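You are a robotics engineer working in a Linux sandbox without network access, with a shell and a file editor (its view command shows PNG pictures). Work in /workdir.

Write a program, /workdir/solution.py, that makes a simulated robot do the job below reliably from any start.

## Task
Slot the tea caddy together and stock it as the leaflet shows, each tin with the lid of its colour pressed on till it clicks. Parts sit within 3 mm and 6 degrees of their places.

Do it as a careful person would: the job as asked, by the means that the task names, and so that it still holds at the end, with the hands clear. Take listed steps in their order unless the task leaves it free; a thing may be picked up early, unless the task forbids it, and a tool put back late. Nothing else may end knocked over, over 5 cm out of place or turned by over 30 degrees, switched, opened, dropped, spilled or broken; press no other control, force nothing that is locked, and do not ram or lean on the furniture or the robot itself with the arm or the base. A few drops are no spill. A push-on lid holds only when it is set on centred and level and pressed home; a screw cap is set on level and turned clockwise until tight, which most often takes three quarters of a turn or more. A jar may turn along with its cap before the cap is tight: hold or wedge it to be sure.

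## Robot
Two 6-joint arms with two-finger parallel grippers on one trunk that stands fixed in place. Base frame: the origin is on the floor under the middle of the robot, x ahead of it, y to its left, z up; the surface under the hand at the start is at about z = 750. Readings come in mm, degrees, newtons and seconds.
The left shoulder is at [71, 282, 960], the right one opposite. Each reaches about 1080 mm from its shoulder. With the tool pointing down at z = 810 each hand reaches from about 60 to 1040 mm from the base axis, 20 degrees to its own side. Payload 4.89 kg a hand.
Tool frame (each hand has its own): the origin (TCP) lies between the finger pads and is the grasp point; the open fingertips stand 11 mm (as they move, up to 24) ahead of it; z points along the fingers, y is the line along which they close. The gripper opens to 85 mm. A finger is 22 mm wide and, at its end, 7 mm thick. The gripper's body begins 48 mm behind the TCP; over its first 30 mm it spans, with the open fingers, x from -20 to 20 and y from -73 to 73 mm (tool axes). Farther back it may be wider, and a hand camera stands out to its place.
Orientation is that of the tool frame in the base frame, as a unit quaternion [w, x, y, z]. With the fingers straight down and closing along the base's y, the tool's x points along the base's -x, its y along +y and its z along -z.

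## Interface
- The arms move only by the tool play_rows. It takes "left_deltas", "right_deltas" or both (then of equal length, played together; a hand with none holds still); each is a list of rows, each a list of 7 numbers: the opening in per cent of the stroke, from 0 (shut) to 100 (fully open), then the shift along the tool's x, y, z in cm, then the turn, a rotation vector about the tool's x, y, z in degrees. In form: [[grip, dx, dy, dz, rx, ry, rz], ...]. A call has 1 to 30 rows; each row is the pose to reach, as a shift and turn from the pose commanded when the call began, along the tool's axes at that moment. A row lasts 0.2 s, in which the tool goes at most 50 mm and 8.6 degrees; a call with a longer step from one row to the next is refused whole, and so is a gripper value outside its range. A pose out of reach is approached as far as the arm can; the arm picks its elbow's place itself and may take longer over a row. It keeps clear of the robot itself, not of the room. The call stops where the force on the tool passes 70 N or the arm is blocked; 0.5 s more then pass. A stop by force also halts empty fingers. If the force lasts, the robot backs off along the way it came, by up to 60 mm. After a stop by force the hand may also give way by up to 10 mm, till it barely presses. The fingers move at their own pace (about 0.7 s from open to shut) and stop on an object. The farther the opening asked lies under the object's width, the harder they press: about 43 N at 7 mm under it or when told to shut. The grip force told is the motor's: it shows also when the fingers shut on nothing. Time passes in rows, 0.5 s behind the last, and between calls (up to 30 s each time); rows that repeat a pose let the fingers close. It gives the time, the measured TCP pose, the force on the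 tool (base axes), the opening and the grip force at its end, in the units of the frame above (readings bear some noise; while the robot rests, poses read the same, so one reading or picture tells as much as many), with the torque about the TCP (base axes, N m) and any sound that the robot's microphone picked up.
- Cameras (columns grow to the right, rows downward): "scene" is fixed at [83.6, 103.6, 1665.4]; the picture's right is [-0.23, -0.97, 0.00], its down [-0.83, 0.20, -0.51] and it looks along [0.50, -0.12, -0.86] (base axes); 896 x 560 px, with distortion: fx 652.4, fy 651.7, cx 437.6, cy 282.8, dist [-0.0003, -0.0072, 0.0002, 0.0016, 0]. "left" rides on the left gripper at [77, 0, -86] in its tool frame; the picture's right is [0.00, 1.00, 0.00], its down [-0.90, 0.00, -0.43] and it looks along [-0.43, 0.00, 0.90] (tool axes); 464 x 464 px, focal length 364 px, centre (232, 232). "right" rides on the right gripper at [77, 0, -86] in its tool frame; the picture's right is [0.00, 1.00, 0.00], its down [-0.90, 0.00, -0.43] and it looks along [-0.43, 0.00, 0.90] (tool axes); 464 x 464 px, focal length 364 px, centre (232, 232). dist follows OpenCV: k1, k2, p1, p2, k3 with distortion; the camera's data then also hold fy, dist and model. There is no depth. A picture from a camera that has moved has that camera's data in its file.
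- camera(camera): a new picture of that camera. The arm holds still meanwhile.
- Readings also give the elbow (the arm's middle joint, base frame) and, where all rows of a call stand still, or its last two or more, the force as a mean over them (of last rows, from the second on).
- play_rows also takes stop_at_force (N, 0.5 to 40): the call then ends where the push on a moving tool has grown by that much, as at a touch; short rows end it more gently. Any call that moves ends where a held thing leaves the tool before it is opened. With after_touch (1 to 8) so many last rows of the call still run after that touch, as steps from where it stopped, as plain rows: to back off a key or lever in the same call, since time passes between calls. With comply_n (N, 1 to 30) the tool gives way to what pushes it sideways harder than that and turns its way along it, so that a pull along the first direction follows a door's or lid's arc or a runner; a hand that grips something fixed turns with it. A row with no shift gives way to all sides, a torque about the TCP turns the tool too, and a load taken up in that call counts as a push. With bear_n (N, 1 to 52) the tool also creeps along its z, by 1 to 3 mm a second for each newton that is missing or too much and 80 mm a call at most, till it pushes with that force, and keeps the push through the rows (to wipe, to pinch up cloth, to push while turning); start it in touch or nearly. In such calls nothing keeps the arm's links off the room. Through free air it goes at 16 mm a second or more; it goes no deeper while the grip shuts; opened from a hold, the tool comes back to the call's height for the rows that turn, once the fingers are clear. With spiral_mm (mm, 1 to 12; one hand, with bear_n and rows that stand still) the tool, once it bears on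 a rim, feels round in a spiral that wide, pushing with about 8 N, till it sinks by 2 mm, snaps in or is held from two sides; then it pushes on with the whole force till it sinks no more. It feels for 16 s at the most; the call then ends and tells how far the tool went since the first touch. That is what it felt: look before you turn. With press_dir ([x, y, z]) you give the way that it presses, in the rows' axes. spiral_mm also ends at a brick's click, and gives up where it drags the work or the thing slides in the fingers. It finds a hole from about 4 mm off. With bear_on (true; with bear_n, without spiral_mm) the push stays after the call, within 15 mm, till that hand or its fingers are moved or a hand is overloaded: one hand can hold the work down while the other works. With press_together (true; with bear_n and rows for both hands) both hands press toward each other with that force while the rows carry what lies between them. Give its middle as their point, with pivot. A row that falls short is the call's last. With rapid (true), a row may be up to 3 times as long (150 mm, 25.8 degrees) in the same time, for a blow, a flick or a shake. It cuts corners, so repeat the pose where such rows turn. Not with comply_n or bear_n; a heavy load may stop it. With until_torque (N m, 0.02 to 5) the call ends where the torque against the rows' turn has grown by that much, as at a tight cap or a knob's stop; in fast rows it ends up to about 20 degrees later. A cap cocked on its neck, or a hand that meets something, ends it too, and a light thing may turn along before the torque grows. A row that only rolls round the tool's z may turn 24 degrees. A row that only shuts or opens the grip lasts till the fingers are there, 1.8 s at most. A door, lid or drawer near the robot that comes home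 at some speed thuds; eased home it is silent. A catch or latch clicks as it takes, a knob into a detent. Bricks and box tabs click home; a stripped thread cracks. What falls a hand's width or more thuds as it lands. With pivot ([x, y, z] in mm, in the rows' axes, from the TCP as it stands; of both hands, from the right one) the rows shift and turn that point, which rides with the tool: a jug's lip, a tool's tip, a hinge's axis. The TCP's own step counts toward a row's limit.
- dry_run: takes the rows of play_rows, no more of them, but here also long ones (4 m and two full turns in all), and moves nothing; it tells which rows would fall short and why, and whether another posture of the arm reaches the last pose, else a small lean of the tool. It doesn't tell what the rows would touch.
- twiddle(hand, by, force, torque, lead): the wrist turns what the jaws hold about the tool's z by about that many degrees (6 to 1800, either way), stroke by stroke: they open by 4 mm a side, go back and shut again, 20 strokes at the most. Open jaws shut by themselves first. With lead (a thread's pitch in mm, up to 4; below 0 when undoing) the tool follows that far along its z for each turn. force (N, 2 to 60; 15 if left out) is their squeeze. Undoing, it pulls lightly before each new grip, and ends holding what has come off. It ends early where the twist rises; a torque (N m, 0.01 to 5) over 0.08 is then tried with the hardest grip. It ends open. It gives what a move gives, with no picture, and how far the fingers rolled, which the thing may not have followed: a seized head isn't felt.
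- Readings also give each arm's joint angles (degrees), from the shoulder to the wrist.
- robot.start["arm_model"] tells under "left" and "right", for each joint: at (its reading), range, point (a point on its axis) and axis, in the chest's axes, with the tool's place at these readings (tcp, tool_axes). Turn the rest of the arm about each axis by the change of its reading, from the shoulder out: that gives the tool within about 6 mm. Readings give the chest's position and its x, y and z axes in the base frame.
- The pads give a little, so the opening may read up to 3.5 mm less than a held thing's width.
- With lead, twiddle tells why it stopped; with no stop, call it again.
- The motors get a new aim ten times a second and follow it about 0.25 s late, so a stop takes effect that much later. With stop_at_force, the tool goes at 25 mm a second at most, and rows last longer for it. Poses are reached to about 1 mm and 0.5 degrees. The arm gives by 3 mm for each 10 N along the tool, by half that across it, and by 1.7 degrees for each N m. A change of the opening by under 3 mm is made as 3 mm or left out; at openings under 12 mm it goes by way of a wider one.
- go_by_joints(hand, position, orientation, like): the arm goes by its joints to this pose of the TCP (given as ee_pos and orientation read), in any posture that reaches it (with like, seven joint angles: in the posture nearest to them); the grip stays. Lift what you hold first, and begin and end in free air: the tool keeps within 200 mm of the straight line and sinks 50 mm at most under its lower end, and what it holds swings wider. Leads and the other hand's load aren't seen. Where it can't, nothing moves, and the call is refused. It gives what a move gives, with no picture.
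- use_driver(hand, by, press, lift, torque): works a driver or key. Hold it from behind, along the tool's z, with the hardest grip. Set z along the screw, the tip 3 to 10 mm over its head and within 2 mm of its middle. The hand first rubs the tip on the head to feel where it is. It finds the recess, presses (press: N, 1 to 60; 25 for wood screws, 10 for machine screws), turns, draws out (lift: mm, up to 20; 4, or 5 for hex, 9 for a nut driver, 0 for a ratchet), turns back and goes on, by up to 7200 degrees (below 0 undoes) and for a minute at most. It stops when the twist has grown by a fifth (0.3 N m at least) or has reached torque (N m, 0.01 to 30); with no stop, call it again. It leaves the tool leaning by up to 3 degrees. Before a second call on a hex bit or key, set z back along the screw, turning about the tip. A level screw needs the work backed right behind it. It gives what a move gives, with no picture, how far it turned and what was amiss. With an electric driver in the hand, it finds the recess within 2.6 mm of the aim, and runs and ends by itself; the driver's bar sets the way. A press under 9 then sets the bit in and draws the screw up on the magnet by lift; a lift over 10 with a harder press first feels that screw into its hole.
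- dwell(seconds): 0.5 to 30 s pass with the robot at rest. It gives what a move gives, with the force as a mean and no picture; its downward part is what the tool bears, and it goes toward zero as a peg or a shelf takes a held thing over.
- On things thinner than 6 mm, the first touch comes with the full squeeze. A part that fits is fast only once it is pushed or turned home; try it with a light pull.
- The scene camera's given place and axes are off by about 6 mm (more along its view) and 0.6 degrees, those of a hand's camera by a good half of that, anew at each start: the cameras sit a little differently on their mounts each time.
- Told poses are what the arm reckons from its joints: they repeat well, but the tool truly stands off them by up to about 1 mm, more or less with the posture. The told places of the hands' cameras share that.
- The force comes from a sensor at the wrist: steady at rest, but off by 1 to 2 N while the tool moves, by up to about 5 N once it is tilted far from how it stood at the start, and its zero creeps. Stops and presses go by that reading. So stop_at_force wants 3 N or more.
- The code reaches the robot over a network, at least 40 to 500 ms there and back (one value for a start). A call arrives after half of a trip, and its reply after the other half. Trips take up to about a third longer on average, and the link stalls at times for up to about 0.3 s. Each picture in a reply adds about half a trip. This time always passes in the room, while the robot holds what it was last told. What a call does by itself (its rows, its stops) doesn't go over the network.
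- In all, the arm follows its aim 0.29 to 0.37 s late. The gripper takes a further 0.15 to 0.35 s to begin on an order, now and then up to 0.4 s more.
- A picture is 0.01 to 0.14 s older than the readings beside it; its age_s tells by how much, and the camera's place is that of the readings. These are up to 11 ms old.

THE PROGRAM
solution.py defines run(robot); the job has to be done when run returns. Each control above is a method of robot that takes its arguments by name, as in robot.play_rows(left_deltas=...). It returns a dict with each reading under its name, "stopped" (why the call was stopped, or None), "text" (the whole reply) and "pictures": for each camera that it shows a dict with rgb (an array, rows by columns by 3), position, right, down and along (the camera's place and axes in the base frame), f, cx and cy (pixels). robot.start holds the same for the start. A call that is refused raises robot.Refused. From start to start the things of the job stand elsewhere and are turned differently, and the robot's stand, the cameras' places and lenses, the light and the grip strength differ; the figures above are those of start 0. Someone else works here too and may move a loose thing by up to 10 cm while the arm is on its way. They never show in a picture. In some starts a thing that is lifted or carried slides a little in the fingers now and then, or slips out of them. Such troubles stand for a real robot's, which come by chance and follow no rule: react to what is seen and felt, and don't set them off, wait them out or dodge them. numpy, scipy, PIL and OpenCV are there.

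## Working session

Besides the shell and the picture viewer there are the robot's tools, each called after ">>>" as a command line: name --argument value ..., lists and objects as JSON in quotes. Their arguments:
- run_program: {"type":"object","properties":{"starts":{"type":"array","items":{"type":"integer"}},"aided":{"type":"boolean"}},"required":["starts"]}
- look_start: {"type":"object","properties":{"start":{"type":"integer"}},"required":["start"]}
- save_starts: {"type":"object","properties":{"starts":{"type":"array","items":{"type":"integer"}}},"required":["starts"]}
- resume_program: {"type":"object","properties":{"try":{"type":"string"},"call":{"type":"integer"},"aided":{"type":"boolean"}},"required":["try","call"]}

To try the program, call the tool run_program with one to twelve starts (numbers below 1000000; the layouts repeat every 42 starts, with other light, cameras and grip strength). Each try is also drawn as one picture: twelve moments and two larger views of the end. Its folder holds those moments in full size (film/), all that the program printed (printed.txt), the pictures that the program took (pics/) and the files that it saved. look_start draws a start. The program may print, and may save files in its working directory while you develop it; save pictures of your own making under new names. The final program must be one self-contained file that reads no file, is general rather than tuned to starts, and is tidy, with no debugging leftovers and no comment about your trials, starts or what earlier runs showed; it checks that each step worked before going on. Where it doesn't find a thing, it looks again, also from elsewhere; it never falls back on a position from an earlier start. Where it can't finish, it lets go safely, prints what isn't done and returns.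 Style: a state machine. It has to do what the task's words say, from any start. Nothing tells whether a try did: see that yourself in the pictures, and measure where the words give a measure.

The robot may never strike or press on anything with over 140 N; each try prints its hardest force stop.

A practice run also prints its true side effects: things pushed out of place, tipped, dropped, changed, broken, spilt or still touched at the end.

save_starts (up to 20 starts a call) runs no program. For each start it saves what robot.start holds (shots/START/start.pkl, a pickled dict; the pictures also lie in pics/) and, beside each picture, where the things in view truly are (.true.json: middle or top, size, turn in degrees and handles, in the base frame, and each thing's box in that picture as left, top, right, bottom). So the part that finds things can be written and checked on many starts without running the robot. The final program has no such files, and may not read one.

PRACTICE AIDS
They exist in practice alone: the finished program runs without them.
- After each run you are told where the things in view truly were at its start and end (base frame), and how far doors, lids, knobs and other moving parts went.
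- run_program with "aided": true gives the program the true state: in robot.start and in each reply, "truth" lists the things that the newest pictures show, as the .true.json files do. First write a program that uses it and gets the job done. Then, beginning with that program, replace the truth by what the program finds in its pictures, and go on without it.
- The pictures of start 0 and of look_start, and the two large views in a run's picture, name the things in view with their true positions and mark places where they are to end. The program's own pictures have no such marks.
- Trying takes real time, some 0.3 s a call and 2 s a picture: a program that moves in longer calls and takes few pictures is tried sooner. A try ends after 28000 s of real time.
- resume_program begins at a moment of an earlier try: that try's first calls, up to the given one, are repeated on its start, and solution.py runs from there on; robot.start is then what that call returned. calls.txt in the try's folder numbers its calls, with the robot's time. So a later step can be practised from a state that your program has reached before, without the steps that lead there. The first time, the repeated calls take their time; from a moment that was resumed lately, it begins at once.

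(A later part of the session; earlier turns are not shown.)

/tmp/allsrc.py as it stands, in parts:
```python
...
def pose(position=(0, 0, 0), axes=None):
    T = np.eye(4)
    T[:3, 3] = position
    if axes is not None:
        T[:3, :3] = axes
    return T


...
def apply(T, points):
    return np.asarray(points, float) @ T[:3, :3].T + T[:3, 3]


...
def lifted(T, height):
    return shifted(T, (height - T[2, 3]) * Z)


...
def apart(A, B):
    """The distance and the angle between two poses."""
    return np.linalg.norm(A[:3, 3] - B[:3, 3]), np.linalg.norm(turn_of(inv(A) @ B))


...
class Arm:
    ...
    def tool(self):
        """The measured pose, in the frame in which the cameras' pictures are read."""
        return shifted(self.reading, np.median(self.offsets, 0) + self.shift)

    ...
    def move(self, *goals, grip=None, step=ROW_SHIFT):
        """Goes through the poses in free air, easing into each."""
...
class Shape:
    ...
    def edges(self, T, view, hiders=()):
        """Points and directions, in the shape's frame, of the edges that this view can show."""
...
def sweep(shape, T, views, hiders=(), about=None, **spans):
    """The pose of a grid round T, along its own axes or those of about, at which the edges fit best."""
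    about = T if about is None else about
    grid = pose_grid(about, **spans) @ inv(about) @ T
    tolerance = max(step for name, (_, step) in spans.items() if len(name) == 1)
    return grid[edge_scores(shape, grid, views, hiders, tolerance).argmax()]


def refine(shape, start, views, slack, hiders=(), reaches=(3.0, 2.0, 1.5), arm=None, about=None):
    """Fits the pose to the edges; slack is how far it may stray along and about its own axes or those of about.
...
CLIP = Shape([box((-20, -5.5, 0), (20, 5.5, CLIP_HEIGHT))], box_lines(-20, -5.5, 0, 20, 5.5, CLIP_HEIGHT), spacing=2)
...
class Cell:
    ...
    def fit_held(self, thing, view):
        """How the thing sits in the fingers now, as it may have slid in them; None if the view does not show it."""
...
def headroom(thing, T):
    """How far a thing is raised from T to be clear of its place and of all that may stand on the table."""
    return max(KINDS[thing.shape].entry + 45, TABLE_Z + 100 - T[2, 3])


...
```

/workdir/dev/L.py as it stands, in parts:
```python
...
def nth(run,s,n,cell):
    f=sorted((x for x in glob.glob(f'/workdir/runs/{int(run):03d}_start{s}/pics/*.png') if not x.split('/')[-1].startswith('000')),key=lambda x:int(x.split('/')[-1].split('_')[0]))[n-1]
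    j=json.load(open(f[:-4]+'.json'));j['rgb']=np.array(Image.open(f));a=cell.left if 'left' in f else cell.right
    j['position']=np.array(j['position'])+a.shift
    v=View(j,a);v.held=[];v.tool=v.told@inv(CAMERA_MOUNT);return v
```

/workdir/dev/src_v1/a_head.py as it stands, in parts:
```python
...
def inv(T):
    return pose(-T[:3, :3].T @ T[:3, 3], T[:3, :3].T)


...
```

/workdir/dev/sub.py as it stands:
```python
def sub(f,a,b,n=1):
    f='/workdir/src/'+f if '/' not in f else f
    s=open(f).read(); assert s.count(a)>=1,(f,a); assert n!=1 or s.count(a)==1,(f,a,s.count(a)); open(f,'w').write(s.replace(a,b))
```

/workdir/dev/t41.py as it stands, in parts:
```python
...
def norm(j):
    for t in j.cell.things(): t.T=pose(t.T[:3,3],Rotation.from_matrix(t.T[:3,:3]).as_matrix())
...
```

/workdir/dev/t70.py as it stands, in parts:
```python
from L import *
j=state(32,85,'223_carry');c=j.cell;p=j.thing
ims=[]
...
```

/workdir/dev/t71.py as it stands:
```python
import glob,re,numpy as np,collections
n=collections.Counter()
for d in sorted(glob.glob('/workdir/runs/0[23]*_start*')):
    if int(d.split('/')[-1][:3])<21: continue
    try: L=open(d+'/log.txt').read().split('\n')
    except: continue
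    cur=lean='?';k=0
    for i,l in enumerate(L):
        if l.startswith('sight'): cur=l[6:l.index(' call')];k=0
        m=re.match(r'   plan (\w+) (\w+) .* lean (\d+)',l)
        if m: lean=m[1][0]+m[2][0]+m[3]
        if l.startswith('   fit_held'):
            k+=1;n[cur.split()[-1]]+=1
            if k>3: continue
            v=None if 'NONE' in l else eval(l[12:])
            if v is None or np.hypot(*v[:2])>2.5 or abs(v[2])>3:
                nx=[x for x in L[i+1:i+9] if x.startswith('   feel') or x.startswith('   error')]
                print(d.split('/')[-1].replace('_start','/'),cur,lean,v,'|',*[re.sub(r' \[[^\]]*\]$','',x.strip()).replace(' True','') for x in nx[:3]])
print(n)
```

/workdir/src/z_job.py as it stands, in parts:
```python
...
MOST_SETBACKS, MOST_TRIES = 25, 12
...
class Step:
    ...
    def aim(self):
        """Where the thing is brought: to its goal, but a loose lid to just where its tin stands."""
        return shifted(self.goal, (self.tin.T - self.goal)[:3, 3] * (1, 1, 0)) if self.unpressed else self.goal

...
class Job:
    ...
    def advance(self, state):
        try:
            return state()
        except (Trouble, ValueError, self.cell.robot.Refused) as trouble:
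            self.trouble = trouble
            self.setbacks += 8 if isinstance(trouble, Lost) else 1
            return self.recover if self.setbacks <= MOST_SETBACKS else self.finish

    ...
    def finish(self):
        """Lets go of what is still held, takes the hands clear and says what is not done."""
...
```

```bash
cd /workdir && cat src/i_plan.py; sed -n 250,290p src/c_arm.py
```

```text
# ---------------------------------------------------------------- planning a move

# Fingers that come askew to a thing need slack in their opening, and they give it a twist as they shut.
Grasp = collections.namedtuple("Grasp", "tool width cost twist slack", defaults=[np.eye(4), 0.0])
# Of a kind of part: the turns that leave it the same, its grasps, the heights over its seat at which it enters
# and below which it cannot be caught on an edge, the push that takes it home, and its play there.
Kind = collections.namedtuple("Kind", "turns grasps entry engaged push play")
Plan = collections.namedtuple("Plan", "arm grasp opening turn target cost")
APPROACH, JAW_PLAY, RELEASE_PLAY, LEAST_GAP = 75.0, 11.0, 6.5, 0.7
RUN_UP, SHOVE = 22.0, 34.0


def pinch(tip, axes, width, cost):
    """The grasp that brings the middle of the fingertips to tip when they have closed to width."""
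    return Grasp(pose(np.asarray(tip) - fingertip(width) * axes[:, 2], axes), width, cost)


def from_above(width, floors, leans, places=(0,), yaw=0.0, cost=0.0):
    """Grasps whose fingertips reach down to one of the floors, the first of which is the best."""
    return [pinch((x, 0, floor + FINGER_HALF_WIDTH * abs(np.sin(np.radians(lean)))), hand_down(yaw, lean), width,
                  cost + abs(lean) / 6 + abs(floor - floors[0]) / 2 + abs(x) / 6)
            for floor, lean, x in itertools.product(floors, leans, places)]


def slanted_clip_grasps():
    """Grasps by a clip's ends that keep clear of the table both while it lies and when it stands."""
    grasps = []
    for slant, back, side in itertools.product((25, 35, 45, 55, 65), (0, 3), (90, -90)):
        sine, cosine = np.sin(np.radians(slant)), np.cos(np.radians(slant))
        tip = (0, 4.0 - back - FINGER_HALF_WIDTH * cosine, 1.5 + FINGER_HALF_WIDTH * sine)
        grasps.append(pinch(tip, turn(X * slant) @ hand_down(side), 40, back + abs(slant - 45) / 10))
    return grasps


def all_round_grasps(shape, places=(0,)):
    """Grasps across a round thing from every slant, which keep clear of the table whichever way up it is."""
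    (radius, _, middle), grasps = shape.solids[0].half, []
    for lean, depth, place in itertools.product(range(-175, 180, 10), (8, 1), places):
        sine, cosine = np.sin(np.radians(lean)), np.cos(np.radians(lean))
        rise = max(1.5 + FINGER_HALF_WIDTH * abs(sine) - middle, 0) * np.sign(cosine) * (abs(cosine) > 0.4)
        grasps.append(pinch((depth * sine, 0, middle + rise + place), hand_down(0, lean), 2 * radius,
                            abs(abs(lean) % 90 - 45) / 10 + 8 - depth + abs(place) / 4))
    return grasps


def scooping_grasps(wall):
    """Grasps by the faces of a fallen wall, at its top edge or a corner, with the fingers pitched to clear what it lies on."""
    (end, _, middle), depth, grasps = wall.solids[0].half, 15.0, []
    entries = list(itertools.product((0, end - 30, end - 9, 30 - end, 9 - end), (0, 20, -20)))
    entries += [(side * end, -side * lean) for side in (1, -1) for lean in (25, 45, 65)]
    for (x, lean), pitch in itertools.product(entries, (0, 20, -20, 33, -33)):
        pivot = pose((x, 0, 2 * middle), hand_down(0, lean)) @ pose(depth / 2 * Z)
        grasp = pinch(apply(pivot, depth / 2 * Z), pivot[:3, :3], 5, abs(x) / 20 + abs(lean) / 10 + abs(pitch) / 2)
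        grasps.append(grasp._replace(twist=pivot @ pose(axes=turn(X * pitch)) @ inv(pivot),
                                     slack=depth * abs(np.tan(np.radians(pitch)))))
    return grasps


def edge_grasps(wall):
    """Grasps across a fallen wall from its top edge to its bottom edge, if the fingers open that far."""
    end, _, middle = wall.solids[0].half
    places = (0, 30, -30, end - 26, 26 - end, end - 6, 6 - end) if 2 * middle < STROKE else ()
    return [pinch((x, side * (depth - FINGER_HALF_WIDTH * abs(np.sin(np.radians(lean)))), middle),
                  turn(X * 90 * side) @ hand_down(0, lean), 2 * middle, abs(x) / 10 + abs(lean) / 3 + 4 - depth)
            for x, side, depth, lean in itertools.product(places, (1, -1), (4, 1.2), (0, 12, -12))]


LEANS = (0, 15, -15, 28, -28, 38, -38, 48, -48)
ROUND, TWO_WAYS = np.arange(0, 360, 15), (0, 180)
KINDS = {SHORT_WALL: Kind(TWO_WAYS, from_above(5, (30,), LEANS, (0, 24, -24, 44, -44)), 14, 6.5, 18, (0.5, 0.3, 0.1)),
         LONG_WALL: Kind(TWO_WAYS, from_above(5, (20,), LEANS), 44, 16, 22, (0.5, 0.3, 0.1)),
         TALL_WALL: Kind(TWO_WAYS, from_above(5, (78,), LEANS), 44, 16, 22, (0.5, 0.3, 0.1)),
         TIN: Kind(ROUND, from_above(52, (48.5, 53), LEANS) + from_above(48, (65,), (0,), cost=1), 44, 14, 0, (5, 5, 0)),
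         POT: Kind(ROUND, from_above(50, (49, 56), LEANS), 48, 14, 0, (5, 5, 0)),
         LID: Kind(ROUND, from_above(54.6, (2, 5, 7.5), LEANS), 10, 4, 22, (3, 3, 0)),
         CLIP: Kind(TWO_WAYS, from_above(11, (5, 9), LEANS, (0, 9, -9)), 18, 10, 25, (10, 0.6, 0.5))}
END_GRASPS = from_above(40, (4, 9), LEANS, yaw=90)
SLANTED_GRASPS = slanted_clip_grasps()
LYING_GRASPS = [pinch((0, depth - FINGER_HALF_WIDTH * abs(np.sin(np.radians(lean))), CLIP_HEIGHT / 2),
                      turn(X * 90) @ hand_down(yaw, lean), 40 if yaw % 180 else CLIP_HEIGHT, 4 - depth + abs(lean) / 6)
                for depth in (3.5, 1.0) for yaw in (90, 270, 0, 180) for lean in LEANS[:5]]
TWISTING_GRASPS = [Grasp(grasp.tool, grasp.width, grasp.cost + abs(yaw) / 5, flat((0, 0, 0), yaw), 40 * abs(np.sin(np.radians(yaw))))
                   for grasp in from_above(11, (4,), LEANS) for yaw in (22, -22, 42, -42)]
# The grasps with which a fallen thing is stood up, and those with which it is laid down elsewhere first.
RIGHTING = {CLIP: SLANTED_GRASPS, **{shape: all_round_grasps(shape) for shape in (TIN, POT, LID)},
            **{wall: scooping_grasps(wall) for wall in WALL_NAMES}}
SHIFTING = {LID: RIGHTING[LID], **{shape: all_round_grasps(shape, (0, 20, -20)) for shape in (TIN, POT)},
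            **{wall: edge_grasps(wall) for wall in WALL_NAMES},
            CLIP: LYING_GRASPS + [grasp._replace(tool=flipped(CLIP, np.eye(4)) @ grasp.tool) for grasp in SLANTED_GRASPS]}
# Places on the table at which a lying wall juts out over the edge with a top corner.
BRINKS = np.array([flat(place, yaw + skew) for along in range(130, 560, 70) for skew in (25, -25)
                   for place, yaw in (((along, 24, 0), 0), ((24, along, 0), -90))])


def jaws(width, play):
    """An opening that leaves this much play; the gripper does not go straight to the smallest ones."""
    return max(width + play, 12.5)


def headroom(thing, T):
    """How far a thing is raised from T to be clear of its place and of all that may stand on the table."""
    return max(KINDS[thing.shape].entry + 45, TABLE_Z + 100 - T[2, 3])


class Planner:
    """Chooses the arm and the grasp with which a thing can be both picked up and put down."""

    def __init__(self, cell, thing, ignoring=()):
        self.cell, self.thing, self.kind = cell, thing, KINDS[thing.shape]
        self.room = cell.room((thing, *ignoring))
        self.turns = np.array([flat((0, 0, 0), angle) for angle in self.kind.turns])
        self.most_cant = 1.0 if thing.shape in RACK_WALLS else 0.6

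    def cheapest(self, arm, poses, ways, opening, start):
        """The least cost of working at one of the tool poses, coming and going by the ways, and that pose's index."""
        stops = [poses + np.c_[way, np.zeros(len(poses))][:, :, None] * (0, 0, 0, 1) for way in ways]
        spare = np.min([arm.arm_clearance(stop, self.room) for stop in [poses] + stops], 0)
        swing = np.degrees(Rotation.from_matrix(start[:3, :3].T @ poses[:, :3, :3]).magnitude())
        other = self.cell.other(arm)
        crowded = arm.arm_clearance(poses, other.solids(next(other.perches()))) < 10
        cant = np.abs(poses[:, 2, 1])
        bounds = np.maximum(20 - spare, 0) / 6 + swing / 150 + 8 * crowded + 25 * cant ** 2
        bounds[(spare <= 0) | (poses[:, 2, 2] > -0.3) | (cant > self.most_cant)] = np.inf
        points, best = hand_points(round(opening)), (np.inf, 0)
        if self.thing.shape in RACK_WALLS:
            points = np.vstack([points, jaw_points(opening)])
        for i in bounds.argsort():
            if bounds[i] + 2 >= best[0]:
                break
            gap = arm.hand_clearance(poses[i], points, self.room)[0]
            if gap > LEAST_GAP:
                path = [between(poses[i], stop[i], share) for stop in stops for share in (0.1, 0.25, 0.5, 1)]
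                passing = arm.hand_clearance(path, points, self.room).min()
                if passing > LEAST_GAP:
                    best = min(best, (bounds[i] + 12 / min(passing, 8) + 4 / min(gap, 8), i))
        return best

    def pick(self, arm, grasp, T):
        """The cost of taking the thing from T with this grasp, and the turn and the opening that go with it."""
        poses = T @ self.turns @ grasp.twist @ grasp.tool
        ways = [-APPROACH * poses[:, :3, 2], np.tile(headroom(self.thing, T) * Z, (len(poses), 1))]
        span = grasp.width + grasp.slack
        for play, extra in ((JAW_PLAY, 0), (RELEASE_PLAY, 4)):
            cost, i = self.cheapest(arm, poses, ways, jaws(span, play), arm.aim)
            if cost < np.inf:
                break
        return cost + extra, self.turns[i], jaws(span, play)

    def place(self, arm, in_hand, width, targets, start):
        """The cost of the best way to put the thing, held like this, on one of the targets, and its pose there."""
        places = (np.array(targets)[:, None] @ self.turns).reshape(-1, 4, 4)
        ways = [np.array([headroom(self.thing, T) * Z for T in places])]
        cost, i = self.cheapest(arm, places @ inv(in_hand), ways, jaws(width, RELEASE_PLAY), start)
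        return cost, places[i]

    def plan(self, grasps, targets, source=None):
        """The cheapest plan that takes the thing to one of the targets, or None."""
        source = self.thing.T if source is None else source
        best, least = None, np.inf
        options = [(grasp.cost + (4 if arm.side < 0 else 0), arm, grasp) for arm in self.cell.arms if arm.calibrated
                   for grasp in grasps]
        for cost, arm, grasp in sorted(options, key=lambda option: option[0]):
            if cost + 4 > least or not len(targets):
                break
            picking, turned, opening = self.pick(arm, grasp, source)
            if cost + picking + 2 < least:
                placing, target = self.place(arm, inv(grasp.tool), grasp.width, targets, source @ turned @ grasp.tool)
                if cost + picking + placing < least:
                    least = cost + picking + placing
                    best = Plan(arm, grasp, opening, turned, target, least)
        return best

    def free_spots(self, radius, count=5):
        """Places on the table or the tray with the most room round them, well within reach."""
        cell = self.cell
        u, v = np.meshgrid(np.arange(60, TABLE_WIDTH - 60, 15), np.arange(45, 520, 15))
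        places = apply(cell.table.T, np.stack([u, v, 0 * u], -1).reshape(-1, 3))
        beyond = np.abs(apply(inv(cell.tray.T), places))[:, :2] - TRAY.solids[0].half[:2]
        places[:, 2] += TRAY_TOP * (beyond.max(1) < 0)
        solids = [s for s in self.room if s.distance(places - 3 * Z).min() > 0 or s.T[2, 3] > TABLE_Z + TRAY_TOP]
        room = nearest(places + 10 * Z, solids, 110.0)
        merits = np.where((np.abs(beyond.max(1)) > 34) & (room > radius), room, -np.inf)
        span = np.linalg.norm(places - cell.left.shoulder, axis=1)
        merits -= np.maximum(np.maximum(span - 800, 380 - span), 0) / 2
        spots = []
        while len(spots) < count and merits.max() > -np.inf:
            spots.append(places[merits.argmax()])
            merits[np.linalg.norm(places - spots[-1], axis=1) < 70] = -np.inf
        return spots

    def resting_places(self, lying=False):
        """Poses in which the thing can be set down for a while."""
        cell, shape = self.cell, self.thing.shape
        stance = pose(axes=turn(X * 90 * lying)) @ pose(-shape.solids[0].T[:3, 3])
        if shape in RACK_WALLS:
            places = ([resting(shape, T @ stance, cell.platforms())[0] for T in cell.table.T @ BRINKS] if lying else
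                      [cell.rack.T @ rack_slot(i) for i in range(len(RACK_WALLS))])
            others = [solid for other in (cell.things([cell.table]) if lying else cell.riders(cell.rack))
                      if other is not self.thing for solid in other.solids]
            gaps = [nearest(apply(T, shape.skin), others, 20.0 if lying else 85.0).min() for T in places]
            return [T for T, gap in zip(places, gaps) if gap > max(max(gaps) - 5, 8)]
        yaws = range(0, 360, 30) if lying else range(0, 180, 30) if shape is CLIP else (0,)
        spots = self.free_spots(60 if lying and shape in (TIN, POT) else 42)
        return [resting(shape, flat(spot, yaw) @ stance, cell.platforms()[:1])[0] for spot in spots for yaw in yaws]

    def stopover(self, goal=None):
        """A plan that sets the thing down out of the way, and so that it can go on from there to goal; or None."""
        def first(grasps, places, good):
            while places:
                plan = self.plan(grasps, places)
                if plan is None or good(plan.target):
                    return plan
                places = [T for T in places if min(max(apart(T @ turned, plan.target)) for turned in self.turns) > 1]
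            return None

        def handy(T):
            return goal is None or self.plan(self.kind.grasps, [goal], T) is not None

        def rightable(T):
            return self.plan(RIGHTING[shape], stands, T) is not None

        shape, stands = self.thing.shape, self.resting_places()
        if shape in RACK_WALLS and self.thing.T[2, 2] > 0.98:
            return first(self.kind.grasps, stands, handy)
        if shape not in RACK_WALLS and upright(self.thing.T):
            free = nearest(self.thing.middle, self.cell.tray.solids[1:]) > 25
            others = END_GRASPS + TWISTING_GRASPS * int(free) if shape is CLIP else []
            return first(self.kind.grasps + others, stands, handy) or first(RIGHTING[shape], stands, handy)
        return first(RIGHTING[shape], stands, handy) or first(SHIFTING[shape], self.resting_places(lying=True), rightable)

    def shove(self):
        """An arm, where its shut fingertips start, and the way in which they push a leaning wall along its length; or None."""
        (end, _, middle), T, options = self.thing.shape.solids[0].half, self.thing.T, []
        for side, arm in itertools.product((1, -1), self.cell.arms):
            way = -side * unit(T[:3, 0] * (1, 1, 0))
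            foot = min((apply(T, (side * end, 0, z)) for z in (8, 2 * middle - 8)), key=lambda point: point[2])
            starts = np.array([pose(foot - RUN_UP * way + fingertip(0) * Z, hand_down(heading(way) + yaw)) for yaw in (90, -90)])
            cost, i = self.cheapest(arm, starts, [np.tile(by, (2, 1)) for by in ((RUN_UP + SHOVE) * way, APPROACH * Z)], 0, arm.aim)
            if arm.calibrated and cost < np.inf and nearest(self.thing.middle + (end + SHOVE) * way, self.room) > 20:
                options.append((cost, arm, starts[i], way))
        return min(options, key=lambda option: option[0])[1:] if options else None

    def holds(self, width, slack=0.0):
        """Whether the fingers have stopped on something of about that width, which may lie askew between them."""
        return width - min(6.0, 0.6 * width) < self.opening < width + 3 + 1.5 * slack

    def check_load(self):
        if self.load is not None and not self.holds(self.load.width):
            raise Trouble(f"the {self.load.name} slipped out of the fingers")

        self.play([self.aim], opening)

    def feel(self, *goals, force, step):
        """Goes through the poses until the push has grown by force. Returns whether it touched."""
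        path, stopped = [T for A, B in zip((self.aim,) + goals, goals) for T in self.leg(A, B, step)], None
        while path and not stopped:
            stopped, path = self.play(path[:CALL_ROWS], stop_at_force=force), path[CALL_ROWS:]
            self.check_load()
        if "robot's body" in (stopped or "") or not stopped and apart(self.aim, self.tool)[0] > 4 + np.linalg.norm(self.force) / 2:
            self.fall_short(goals[-1])
        return bool(stopped)

    def grope(self, radius):
        """Bears down lightly and feels round in a spiral until what is held sinks in."""
        down = self.aim[:3, :3].T @ -Z
        self.play([self.aim] * 2, bear_n=10, spiral_mm=radius, press_dir=[float(v) for v in down])
        self.aim = self.tool
        self.check_load()

    def picture(self):
        picture = self.robot.camera(camera=self.hand)["pictures"][self.hand]
        self.note_offset(picture)
        view = View({**picture, "position": picture["position"] + self.shift}, self)
        if apart(self.aim, view.tool)[0] < 1.6:
            self.aim = between(self.aim, view.tool, 0.3)
        return view
```

```bash
cd /workdir && python dev/t71.py | cut -c1-200; cat src/e_parts.py
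```

```text
023/9 ? ? [-2.9, -1.2, -1.3] | feel 6 3.7 error [2.4, 0.0, 0.0] False
024/2 yellow tin lf42 [-1.1, 1.3, 4.9] | feel 6 1.9 error [5.7, 0.0, 0.0] False
024/3 white name clip lf0 None | feel 6 1.8
024/3 white name clip lS27 [0.7, -0.9, 4.8] | feel 6 2.2
024/3 red tin lS38 [2.1, -1.4, 0.2] | feel 6 2.7
025/4 white name clip lS45 [-2.7, 0.4, 14.8] | feel 6 0.3
025/6 white name clip lf0 None | feel 6 0.6 feel 25 0.7 error [0.3, 0.0, 0.0]
026/21 red tin lf0 [0.0, 2.7, -0.3] | feel 6 0.8 error [1.9, 2.9, 0.3] False
026/21 red tin lf0 [-0.5, 3.4, -0.0] | feel 6 0.6 error [0.8, -0.0, 0.0]
026/24 green tin lf0 [-1.0, 2.4, -0.1] | feel 6 0.4 error [0.7, 0.0, 0.0]
026/25 short wall lf0 [-0.5, -3.2, -3.2] | feel 6 3.2 feel 18 3.1 error [0.0, -0.0, 0.0]
026/30 brown name clip lf0 None | feel 6 0.3 feel 25 0.3 error [0.7, -0.0, 0.1]
026/30 red tin lf0 [-0.4, 3.3, -0.6] | feel 6 0.7 error [1.4, 0.3, 1.7]
026/31 red tin lf0 [-0.0, 2.8, -0.5] | feel 6 3.6 error [0.4, 0.0, 0.0]
026/50 red tin lf0 [-0.6, 2.7, -0.3] | feel 6 0.5 error [1.7, 3.3, 0.3] False
026/50 red tin lf0 [-0.4, 3.0, -0.6] | feel 6 2.7 error [1.2, 0.0, 0.0]
027/20 short wall lS43 None | feel 7 14.7 feel 7 11.3 feel 7 10.6
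027/20 short wall lS43 None | feel 7 13.5 feel 6 6.4
032/84 white name clip lS46 [-0.9, 4.6, 8.1] | feel 6 -0.2
032/84 white pot lf15 [1.5, 3.4, -0.1] | feel 6 0.5 error [0.6, 0.0, 0.0]
032/84 brown pot lf28 [1.6, 7.3, 1.7] | feel 6 -1.1 error [2.2, -0.0, 0.0] False
032/85 brown name clip lf28 [9.2, 1.8, 6.2] | feel 7 19.0 feel 7 19.0
032/85 brown name clip lf28 [13.9, -9.5, 5.1] | feel 7 19.0 feel 7 19.0
032/85 brown name clip lf28 None | feel 7 19.0 feel 7 19.0 feel 7 18.7
032/86 blue name clip lf20 [-0.1, 0.3, 3.9] | feel 6 -0.1 feel 25 -1.0 error [1.0, 0.0, 0.0]
032/87 white name clip lS27 [0.6, -1.0, 4.0] | feel 6 5.1
032/87 white name clip lS45 [1.5, -2.2, 4.0] | feel 6 0.5
032/87 blue name clip rS38 [3.1, 2.6, -3.0] | feel 6 1.1
032/88 white name clip lS45 [-0.1, 0.5, 3.4] | feel 6 -0.1
Counter({'clip': 598, 'wall': 355, 'tin': 108, 'pot': 98, 'lid': 96, '?': 7})

# ---------------------------------------------------------------- the parts
# Each shape's origin is the middle of its underside. The caddy's x runs from left to right, its y to the back.

TABLE_Z = 750.0
TABLE_WIDTH = 695.0
BASE_TOP, GROOVE_FLOOR, PITCH = 20.0, 10.0, 68.0
WALL_TOP = BASE_TOP + 44.0
NOTCH_DEPTH = 22.0
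TRAY_TOP, FIN_TOP = 6.0, 26.5
RACK_FLOOR, RACK_PITCH = 8.0, 34.0
TIN_HEIGHT, POT_HEIGHT, LID_HEIGHT, CLIP_HEIGHT = 74.0, 70.0, 14.0, 21.0
CLIP_DEPTH, LID_SEAT = 17.4, 66.6
TEA_COLOURS, POT_COLOURS = ("green", "red", "yellow"), ("white", "brown", "blue")


def outline(x0, y0, x1, y1, z):
    corners = [(x0, y0, z), (x1, y0, z), (x1, y1, z), (x0, y1, z)]
    return list(zip(corners, corners[1:] + corners[:1]))


def box_lines(x0, y0, z0, x1, y1, z1):
    return (outline(x0, y0, x1, y1, z0) + outline(x0, y0, x1, y1, z1)
            + [((x, y, z0), (x, y, z1)) for x in (x0, x1) for y in (y0, y1)])


def wall_shape(length, height, notches, from_top):
    """A 5 mm board along x with notches in its upper or lower edge."""
    cut, back = (height, 0.0) if from_top else (0.0, height)
    floor = height - NOTCH_DEPTH if from_top else NOTCH_DEPTH
    lead = cut + 1.5 * np.sign(floor - cut)
    ends = [-length / 2] + [x + side * 2.8 for x in notches for side in (-1, 1)] + [length / 2]
    detail, lines = [box((ends[0], -2.5, back), (ends[-1], 2.5, floor))], []
    for x0, x1 in zip(ends[::2], ends[1::2]):
        detail.append(box((x0, -2.5, back), (x1, 2.5, lead)))
        detail.append(box((x0 + 1.5 * (x0 > ends[0]), -2.5, back), (x1 - 1.5 * (x1 < ends[-1]), 2.5, cut)))
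        lines += [((x0 + 1, y, cut), (x1 - 1, y, cut)) for y in (-2.5, 2.5)]
    for y in (-2.5, 2.5):
        lines += [((ends[0], y, back), (ends[-1], y, back))] + [((x, y, 0), (x, y, height)) for x in (ends[0], ends[-1])]
        lines += [((x, y, floor), (x, y, lead)) for x in ends[1:-1]] + [((x - 2.2, y, floor), (x + 2.2, y, floor)) for x in notches]
    lines += [((x, -2.2, z), (x, 2.2, z)) for x in (ends[0], ends[-1]) for z in (0, height)]
    lines += [((x, -2.2, z), (x, 2.2, z)) for x in ends[1:-1] for z in (floor, lead)]
    return Shape([box((ends[0], -2.5, 0), (ends[-1], 2.5, height))], lines, detail=detail)


def joined(parts, spacing):
    """One shape made of (shape, pose) pairs."""
    return Shape([solid for shape, T in parts for solid in shape.at(T)],
                 [apply(T, line) for shape, T in parts for line in shape.lines
                  if np.linalg.norm(np.subtract(*line)) > 30], spacing=spacing,
                 detail=[solid.moved(T) for shape, T in parts for solid in shape.detail])


GROOVES = PITCH * np.array([-1.5, -0.5, 0.5, 1.5])
BASE = Shape([box((-123, -90, 0), (123, 90, BASE_TOP))], outline(-123, -90, 123, 90, BASE_TOP))
GROOVED_BASE = Shape(BASE.solids, BASE.lines + [((x + s, -78, BASE_TOP), (x + s, 78, BASE_TOP)) for x in GROOVES for s in (-3, 3)])
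SHORT_WALL = wall_shape(160, 54, (-PITCH, 0, PITCH), True)
LONG_WALL = wall_shape(228, 44, GROOVES, False)
TALL_WALL = wall_shape(228, 105, GROOVES, False)
WALL_NAMES = {SHORT_WALL: "short wall", LONG_WALL: "long wall", TALL_WALL: "tall wall"}
WALL_PLACES = ([(SHORT_WALL, flat((x, 0, GROOVE_FLOOR), 90)) for x in GROOVES]
               + [(shape, flat((0, y, BASE_TOP))) for shape, y in zip((LONG_WALL, LONG_WALL, TALL_WALL), (-PITCH, 0, PITCH))])
TIN = Shape([drum(26, 0, 64), drum(24, 60, TIN_HEIGHT)], rims=[(26, 0), (24.3, 73.1), (22.65, 73.7)], sides=[(26.25, 2, 60)],
            spacing=3, detail=[drum(26, 0, 62), drum(24.2, 60, 72.9), drum(22.65, 60, 73.7)])
POT = Shape([drum(25, 0, POT_HEIGHT), drum(22, 60, 88)], rims=[(25, 0), (25.1, POT_HEIGHT), (22.8, POT_HEIGHT)],
            sides=[(25.15, 2, 68)], spacing=3, detail=[drum(25, 0, POT_HEIGHT), drum(20.5, 60, 86)])
LID = Shape([drum(27.3, 0, LID_HEIGHT)], rims=[(27.3, 0), (27.2, LID_HEIGHT - 0.2)], sides=[(27.3, 1, 13)], spacing=3)
# The radii and heights at which a pot and a lid show their open ends, toward where and up to what angle.
MARKS = {POT: ((6, 14), (76, 80, 84), Z, 100), LID: ((22.5, 23.5), (0,), -Z, 62)}
CLIP = Shape([box((-20, -5.5, 0), (20, 5.5, CLIP_HEIGHT))], box_lines(-20, -5.5, 0, 20, 5.5, CLIP_HEIGHT), spacing=2)

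TABLE = Shape([box((0, 0, -40), (TABLE_WIDTH, 1200, 0))],
              [((0, 0, 0), (TABLE_WIDTH, 0, 0))] + [((x, 0, 0), (x, 700, 0)) for x in (0, TABLE_WIDTH)], spacing=10)
ROOM_WALL = box((TABLE_WIDTH, -2000, -750), (TABLE_WIDTH + 400, 2500, 1500))
TRAY = Shape([box((-130, -145, 0), (130, 145, TRAY_TOP))] + [box((x - 20, -124, 0), (x + 20, -119.4, FIN_TOP)) for x in (-80, 4, 88)],
             outline(-130, -145, 130, 145, TRAY_TOP), spacing=8)
RACK = Shape([box((-126, -60, 0), (126, 60, 22))], outline(-126, -60, 126, 60, 22), spacing=8)
RACK_WALLS = [TALL_WALL, LONG_WALL, LONG_WALL] + [SHORT_WALL] * 4
SHEET = pose((0, 0, 8.5), turn(X * 59.7))
LEAFLET = Shape([box((-210, 0, -4), (210, 299, 0)).moved(SHEET), box((-210, 0, 0), (210, 170, 4)),
                 box((-210, 100, 0), (210, 170, 170))],
                [apply(SHEET, line) for line in outline(-210, 0, 210, 299, 0)], spacing=8)
LEAFLET.detail = []
PLAN_MIDDLE, PLAN_PITCH, PLAN_TINS, PLAN_POTS, PLAN_CLIPS = 100.6, 25.6, 58.0, 32.5, 19.3
ROBOT_BODY = [box((-110, -520, 0), (150, 520, 800)), drum(45, 800, 1500).moved(pose((-40, 0, 0))),
              drum(70, 790, 900).moved(pose((60, 420, 0))), drum(70, 790, 900).moved(pose((60, -420, 0)))]

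# The middles of the areas in which the fixtures are searched for, along the table's axes.
BASE_ON_TABLE, RACK_ON_TABLE = flat((185, 160, 0)), flat((199, 390, 0))
TRAY_ON_TABLE, LEAFLET_ON_TABLE = flat((485, 185, 0)), flat((320, 550, 0))
STOCK_AREA, LEAFLET_AREA = box((0, 0, 0), (TABLE_WIDTH, 1200, 120)), box((0, 490, 0), (TABLE_WIDTH - 130, 1200, 275))


def rack_slot(index):
    return flat(((index - 3) * RACK_PITCH, 0, RACK_FLOOR), 90)


FULL_RACK = joined([(shape, rack_slot(i)) for i, shape in enumerate(RACK_WALLS)], 8)
ON_TABLE = (8, 8, 1.0, 0, 0, 3)
```

```bash
cd /workdir/dev && cat > e1.py <<'EOF'
from sub import sub
sub('h_cell', '''            if better > support + 0.12:
                T, support = slid, better
''', '''            x, y, z = apply(slid @ inv(start), pads[:3, 3]) - pads[:3, 3]
            astray = np.linalg.norm((x, y, max(z, 0)))
            if better > support + 0.12 + 0.07 * max(astray - 3, 0):
                T, support = slid, better
''')
sub('h_cell', '''"""How the thing sits in the fingers now, as it may have slid in them; None if the view does not show it."""''',
 '''"""How the thing sits in the fingers now, as it may have slid in them, mostly downward; None if that is not seen."""''')
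sub('z_job', '''MOST_SETBACKS, MOST_TRIES = 25, 12''', '''MOST_STATES, MOST_SETBACKS, MOST_TRIES, MOST_MISSES = 1000, 30, 12, 4''')
sub('z_job', '''        self.final, self.target, self.misses = False, target if cost < np.inf else self.origin, 0
''', '''        self.final, self.target = False, target if cost < np.inf else self.origin
''')
sub('z_job', '''                self.misses, self.relocated = self.misses + 1, False
                arm.move(lifted(arm.aim, max(seat[2, 3] + headroom(thing, self.destination), arm.aim[2, 3] + 20)), step=20)
                return self.carry if self.misses < 2 else self.put_back
''', '''                self.misses, self.relocated = self.misses + 1, False
                if self.misses > MOST_MISSES and not self.final:
                    break
                arm.move(lifted(arm.aim, max(seat[2, 3] + headroom(thing, self.destination), arm.aim[2, 3] + 20)), step=20)
                return self.carry if self.misses % 2 else self.put_back
''')
sub('z_job', '''    while state:
        state = job.advance(state)''', '''    for _ in range(MOST_STATES):
        if state == job.finish:
            break
        state = job.advance(state)
    job.finish()''')
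EOF
cat sub.py; python e1.py; git -C /workdir status 2>/dev/null | head -2; grep -n "misses" ../src/z_job.py
cat > t72.py <<'EOF'
from L import *
j=state(32,85,'223_carry');c=j.cell;p=j.thing
for n in (64,65,66,67):
    v=nth(32,85,n,c)
    start,pads=v.tool@p.in_hand,v.tool@pose(12*Z)
    slack=(1.5,1,1.5,1,1.5,.3)
    T,s=refine(CLIP,start,[v],slack,reaches=(5,3,2),about=pads)
    slid=sweep(CLIP,start,[v],about=pads,x=(14,1),z=(14,1),ry=(20,2))
    slid,b=refine(CLIP,slid,[v],slack,reaches=(4,3,2),about=pads)
    print(n,s,b,apply(slid@inv(start),pads[:3,3])-pads[:3,3],len(CLIP.edges(start,v)[0]),len(CLIP.edges(slid,v)[0]))
    r=c.fit_held(p,v); print(None if r is None else apart(r,p.in_hand))
EOF
python t72.py
```

```text
def sub(f,a,b,n=1):
    f='/workdir/src/'+f if '/' not in f else f
    s=open(f).read(); assert s.count(a)>=1,(f,a); assert n!=1 or s.count(a)==1,(f,a,s.count(a)); open(f,'w').write(s.replace(a,b))
66:        self.final, self.relocated, self.misses, self.setbacks, self.trouble = False, False, 0, 0, None
329:        self.origin, self.misses, self.relocated, self.step.checked = thing.T, 0, False, False
362:        if self.final and (cost == np.inf or self.misses > 2):
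376:        self.final, self.target, self.misses = False, target if cost < np.inf else self.origin, 0
399:                self.misses, self.relocated = self.misses + 1, False
401:                return self.carry if self.misses < 2 else self.put_back
493:            self.misses += 1
494:            return self.replan if self.misses < 3 else self.put_back
64 0.37037037037037035 0.5 [ 5.7  -6.98  2.67] 22 42
(np.float64(11.72840050539896), np.float64(6.205522243346495))
65 0.6 0.34782608695652173 [ 12.05 -11.63  -2.95] 22 46
(np.float64(0.3272088763452954), np.float64(0.46264534613510766))
66 0.8181818181818182 0.9259259259259259 [ 0.    0.2  -0.41] 22 28
(np.float64(0.37549810201290457), np.float64(0.21483244957122616))
67 0.8181818181818182 0.8928571428571429 [ 0.02  0.18 -0.32] 22 28
(np.float64(0.29354354160408574), np.float64(0.23551613464843504))Traceback (most recent call last):
  File "/workdir/dev/e1.py", line 2, in <module>
    sub('h_cell', '''            if better > support + 0.12:
    ~~~^^^^^^^^^^^^^^^^^^^^^^^^^^^^^^^^^^^^^^^^^^^^^^^^^^^^^
                    T, support = slid, better
                    ^^^^^^^^^^^^^^^^^^^^^^^^^
    ...<3 lines>...
                    T, support = slid, better
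                    ^^^^^^^^^^^^^^^^^^^^^^^^^
    ''')
    ^^^^
  File "/workdir/dev/sub.py", line 3, in sub
    s=open(f).read(); assert s.count(a)>=1,(f,a); assert n!=1 or s.count(a)==1,(f,a,s.count(a)); open(f,'w').write(s.replace(a,b))
      ~~~~^^^
FileNotFoundError: [Errno 2] No such file or directory: '/workdir/src/h_cell'
```

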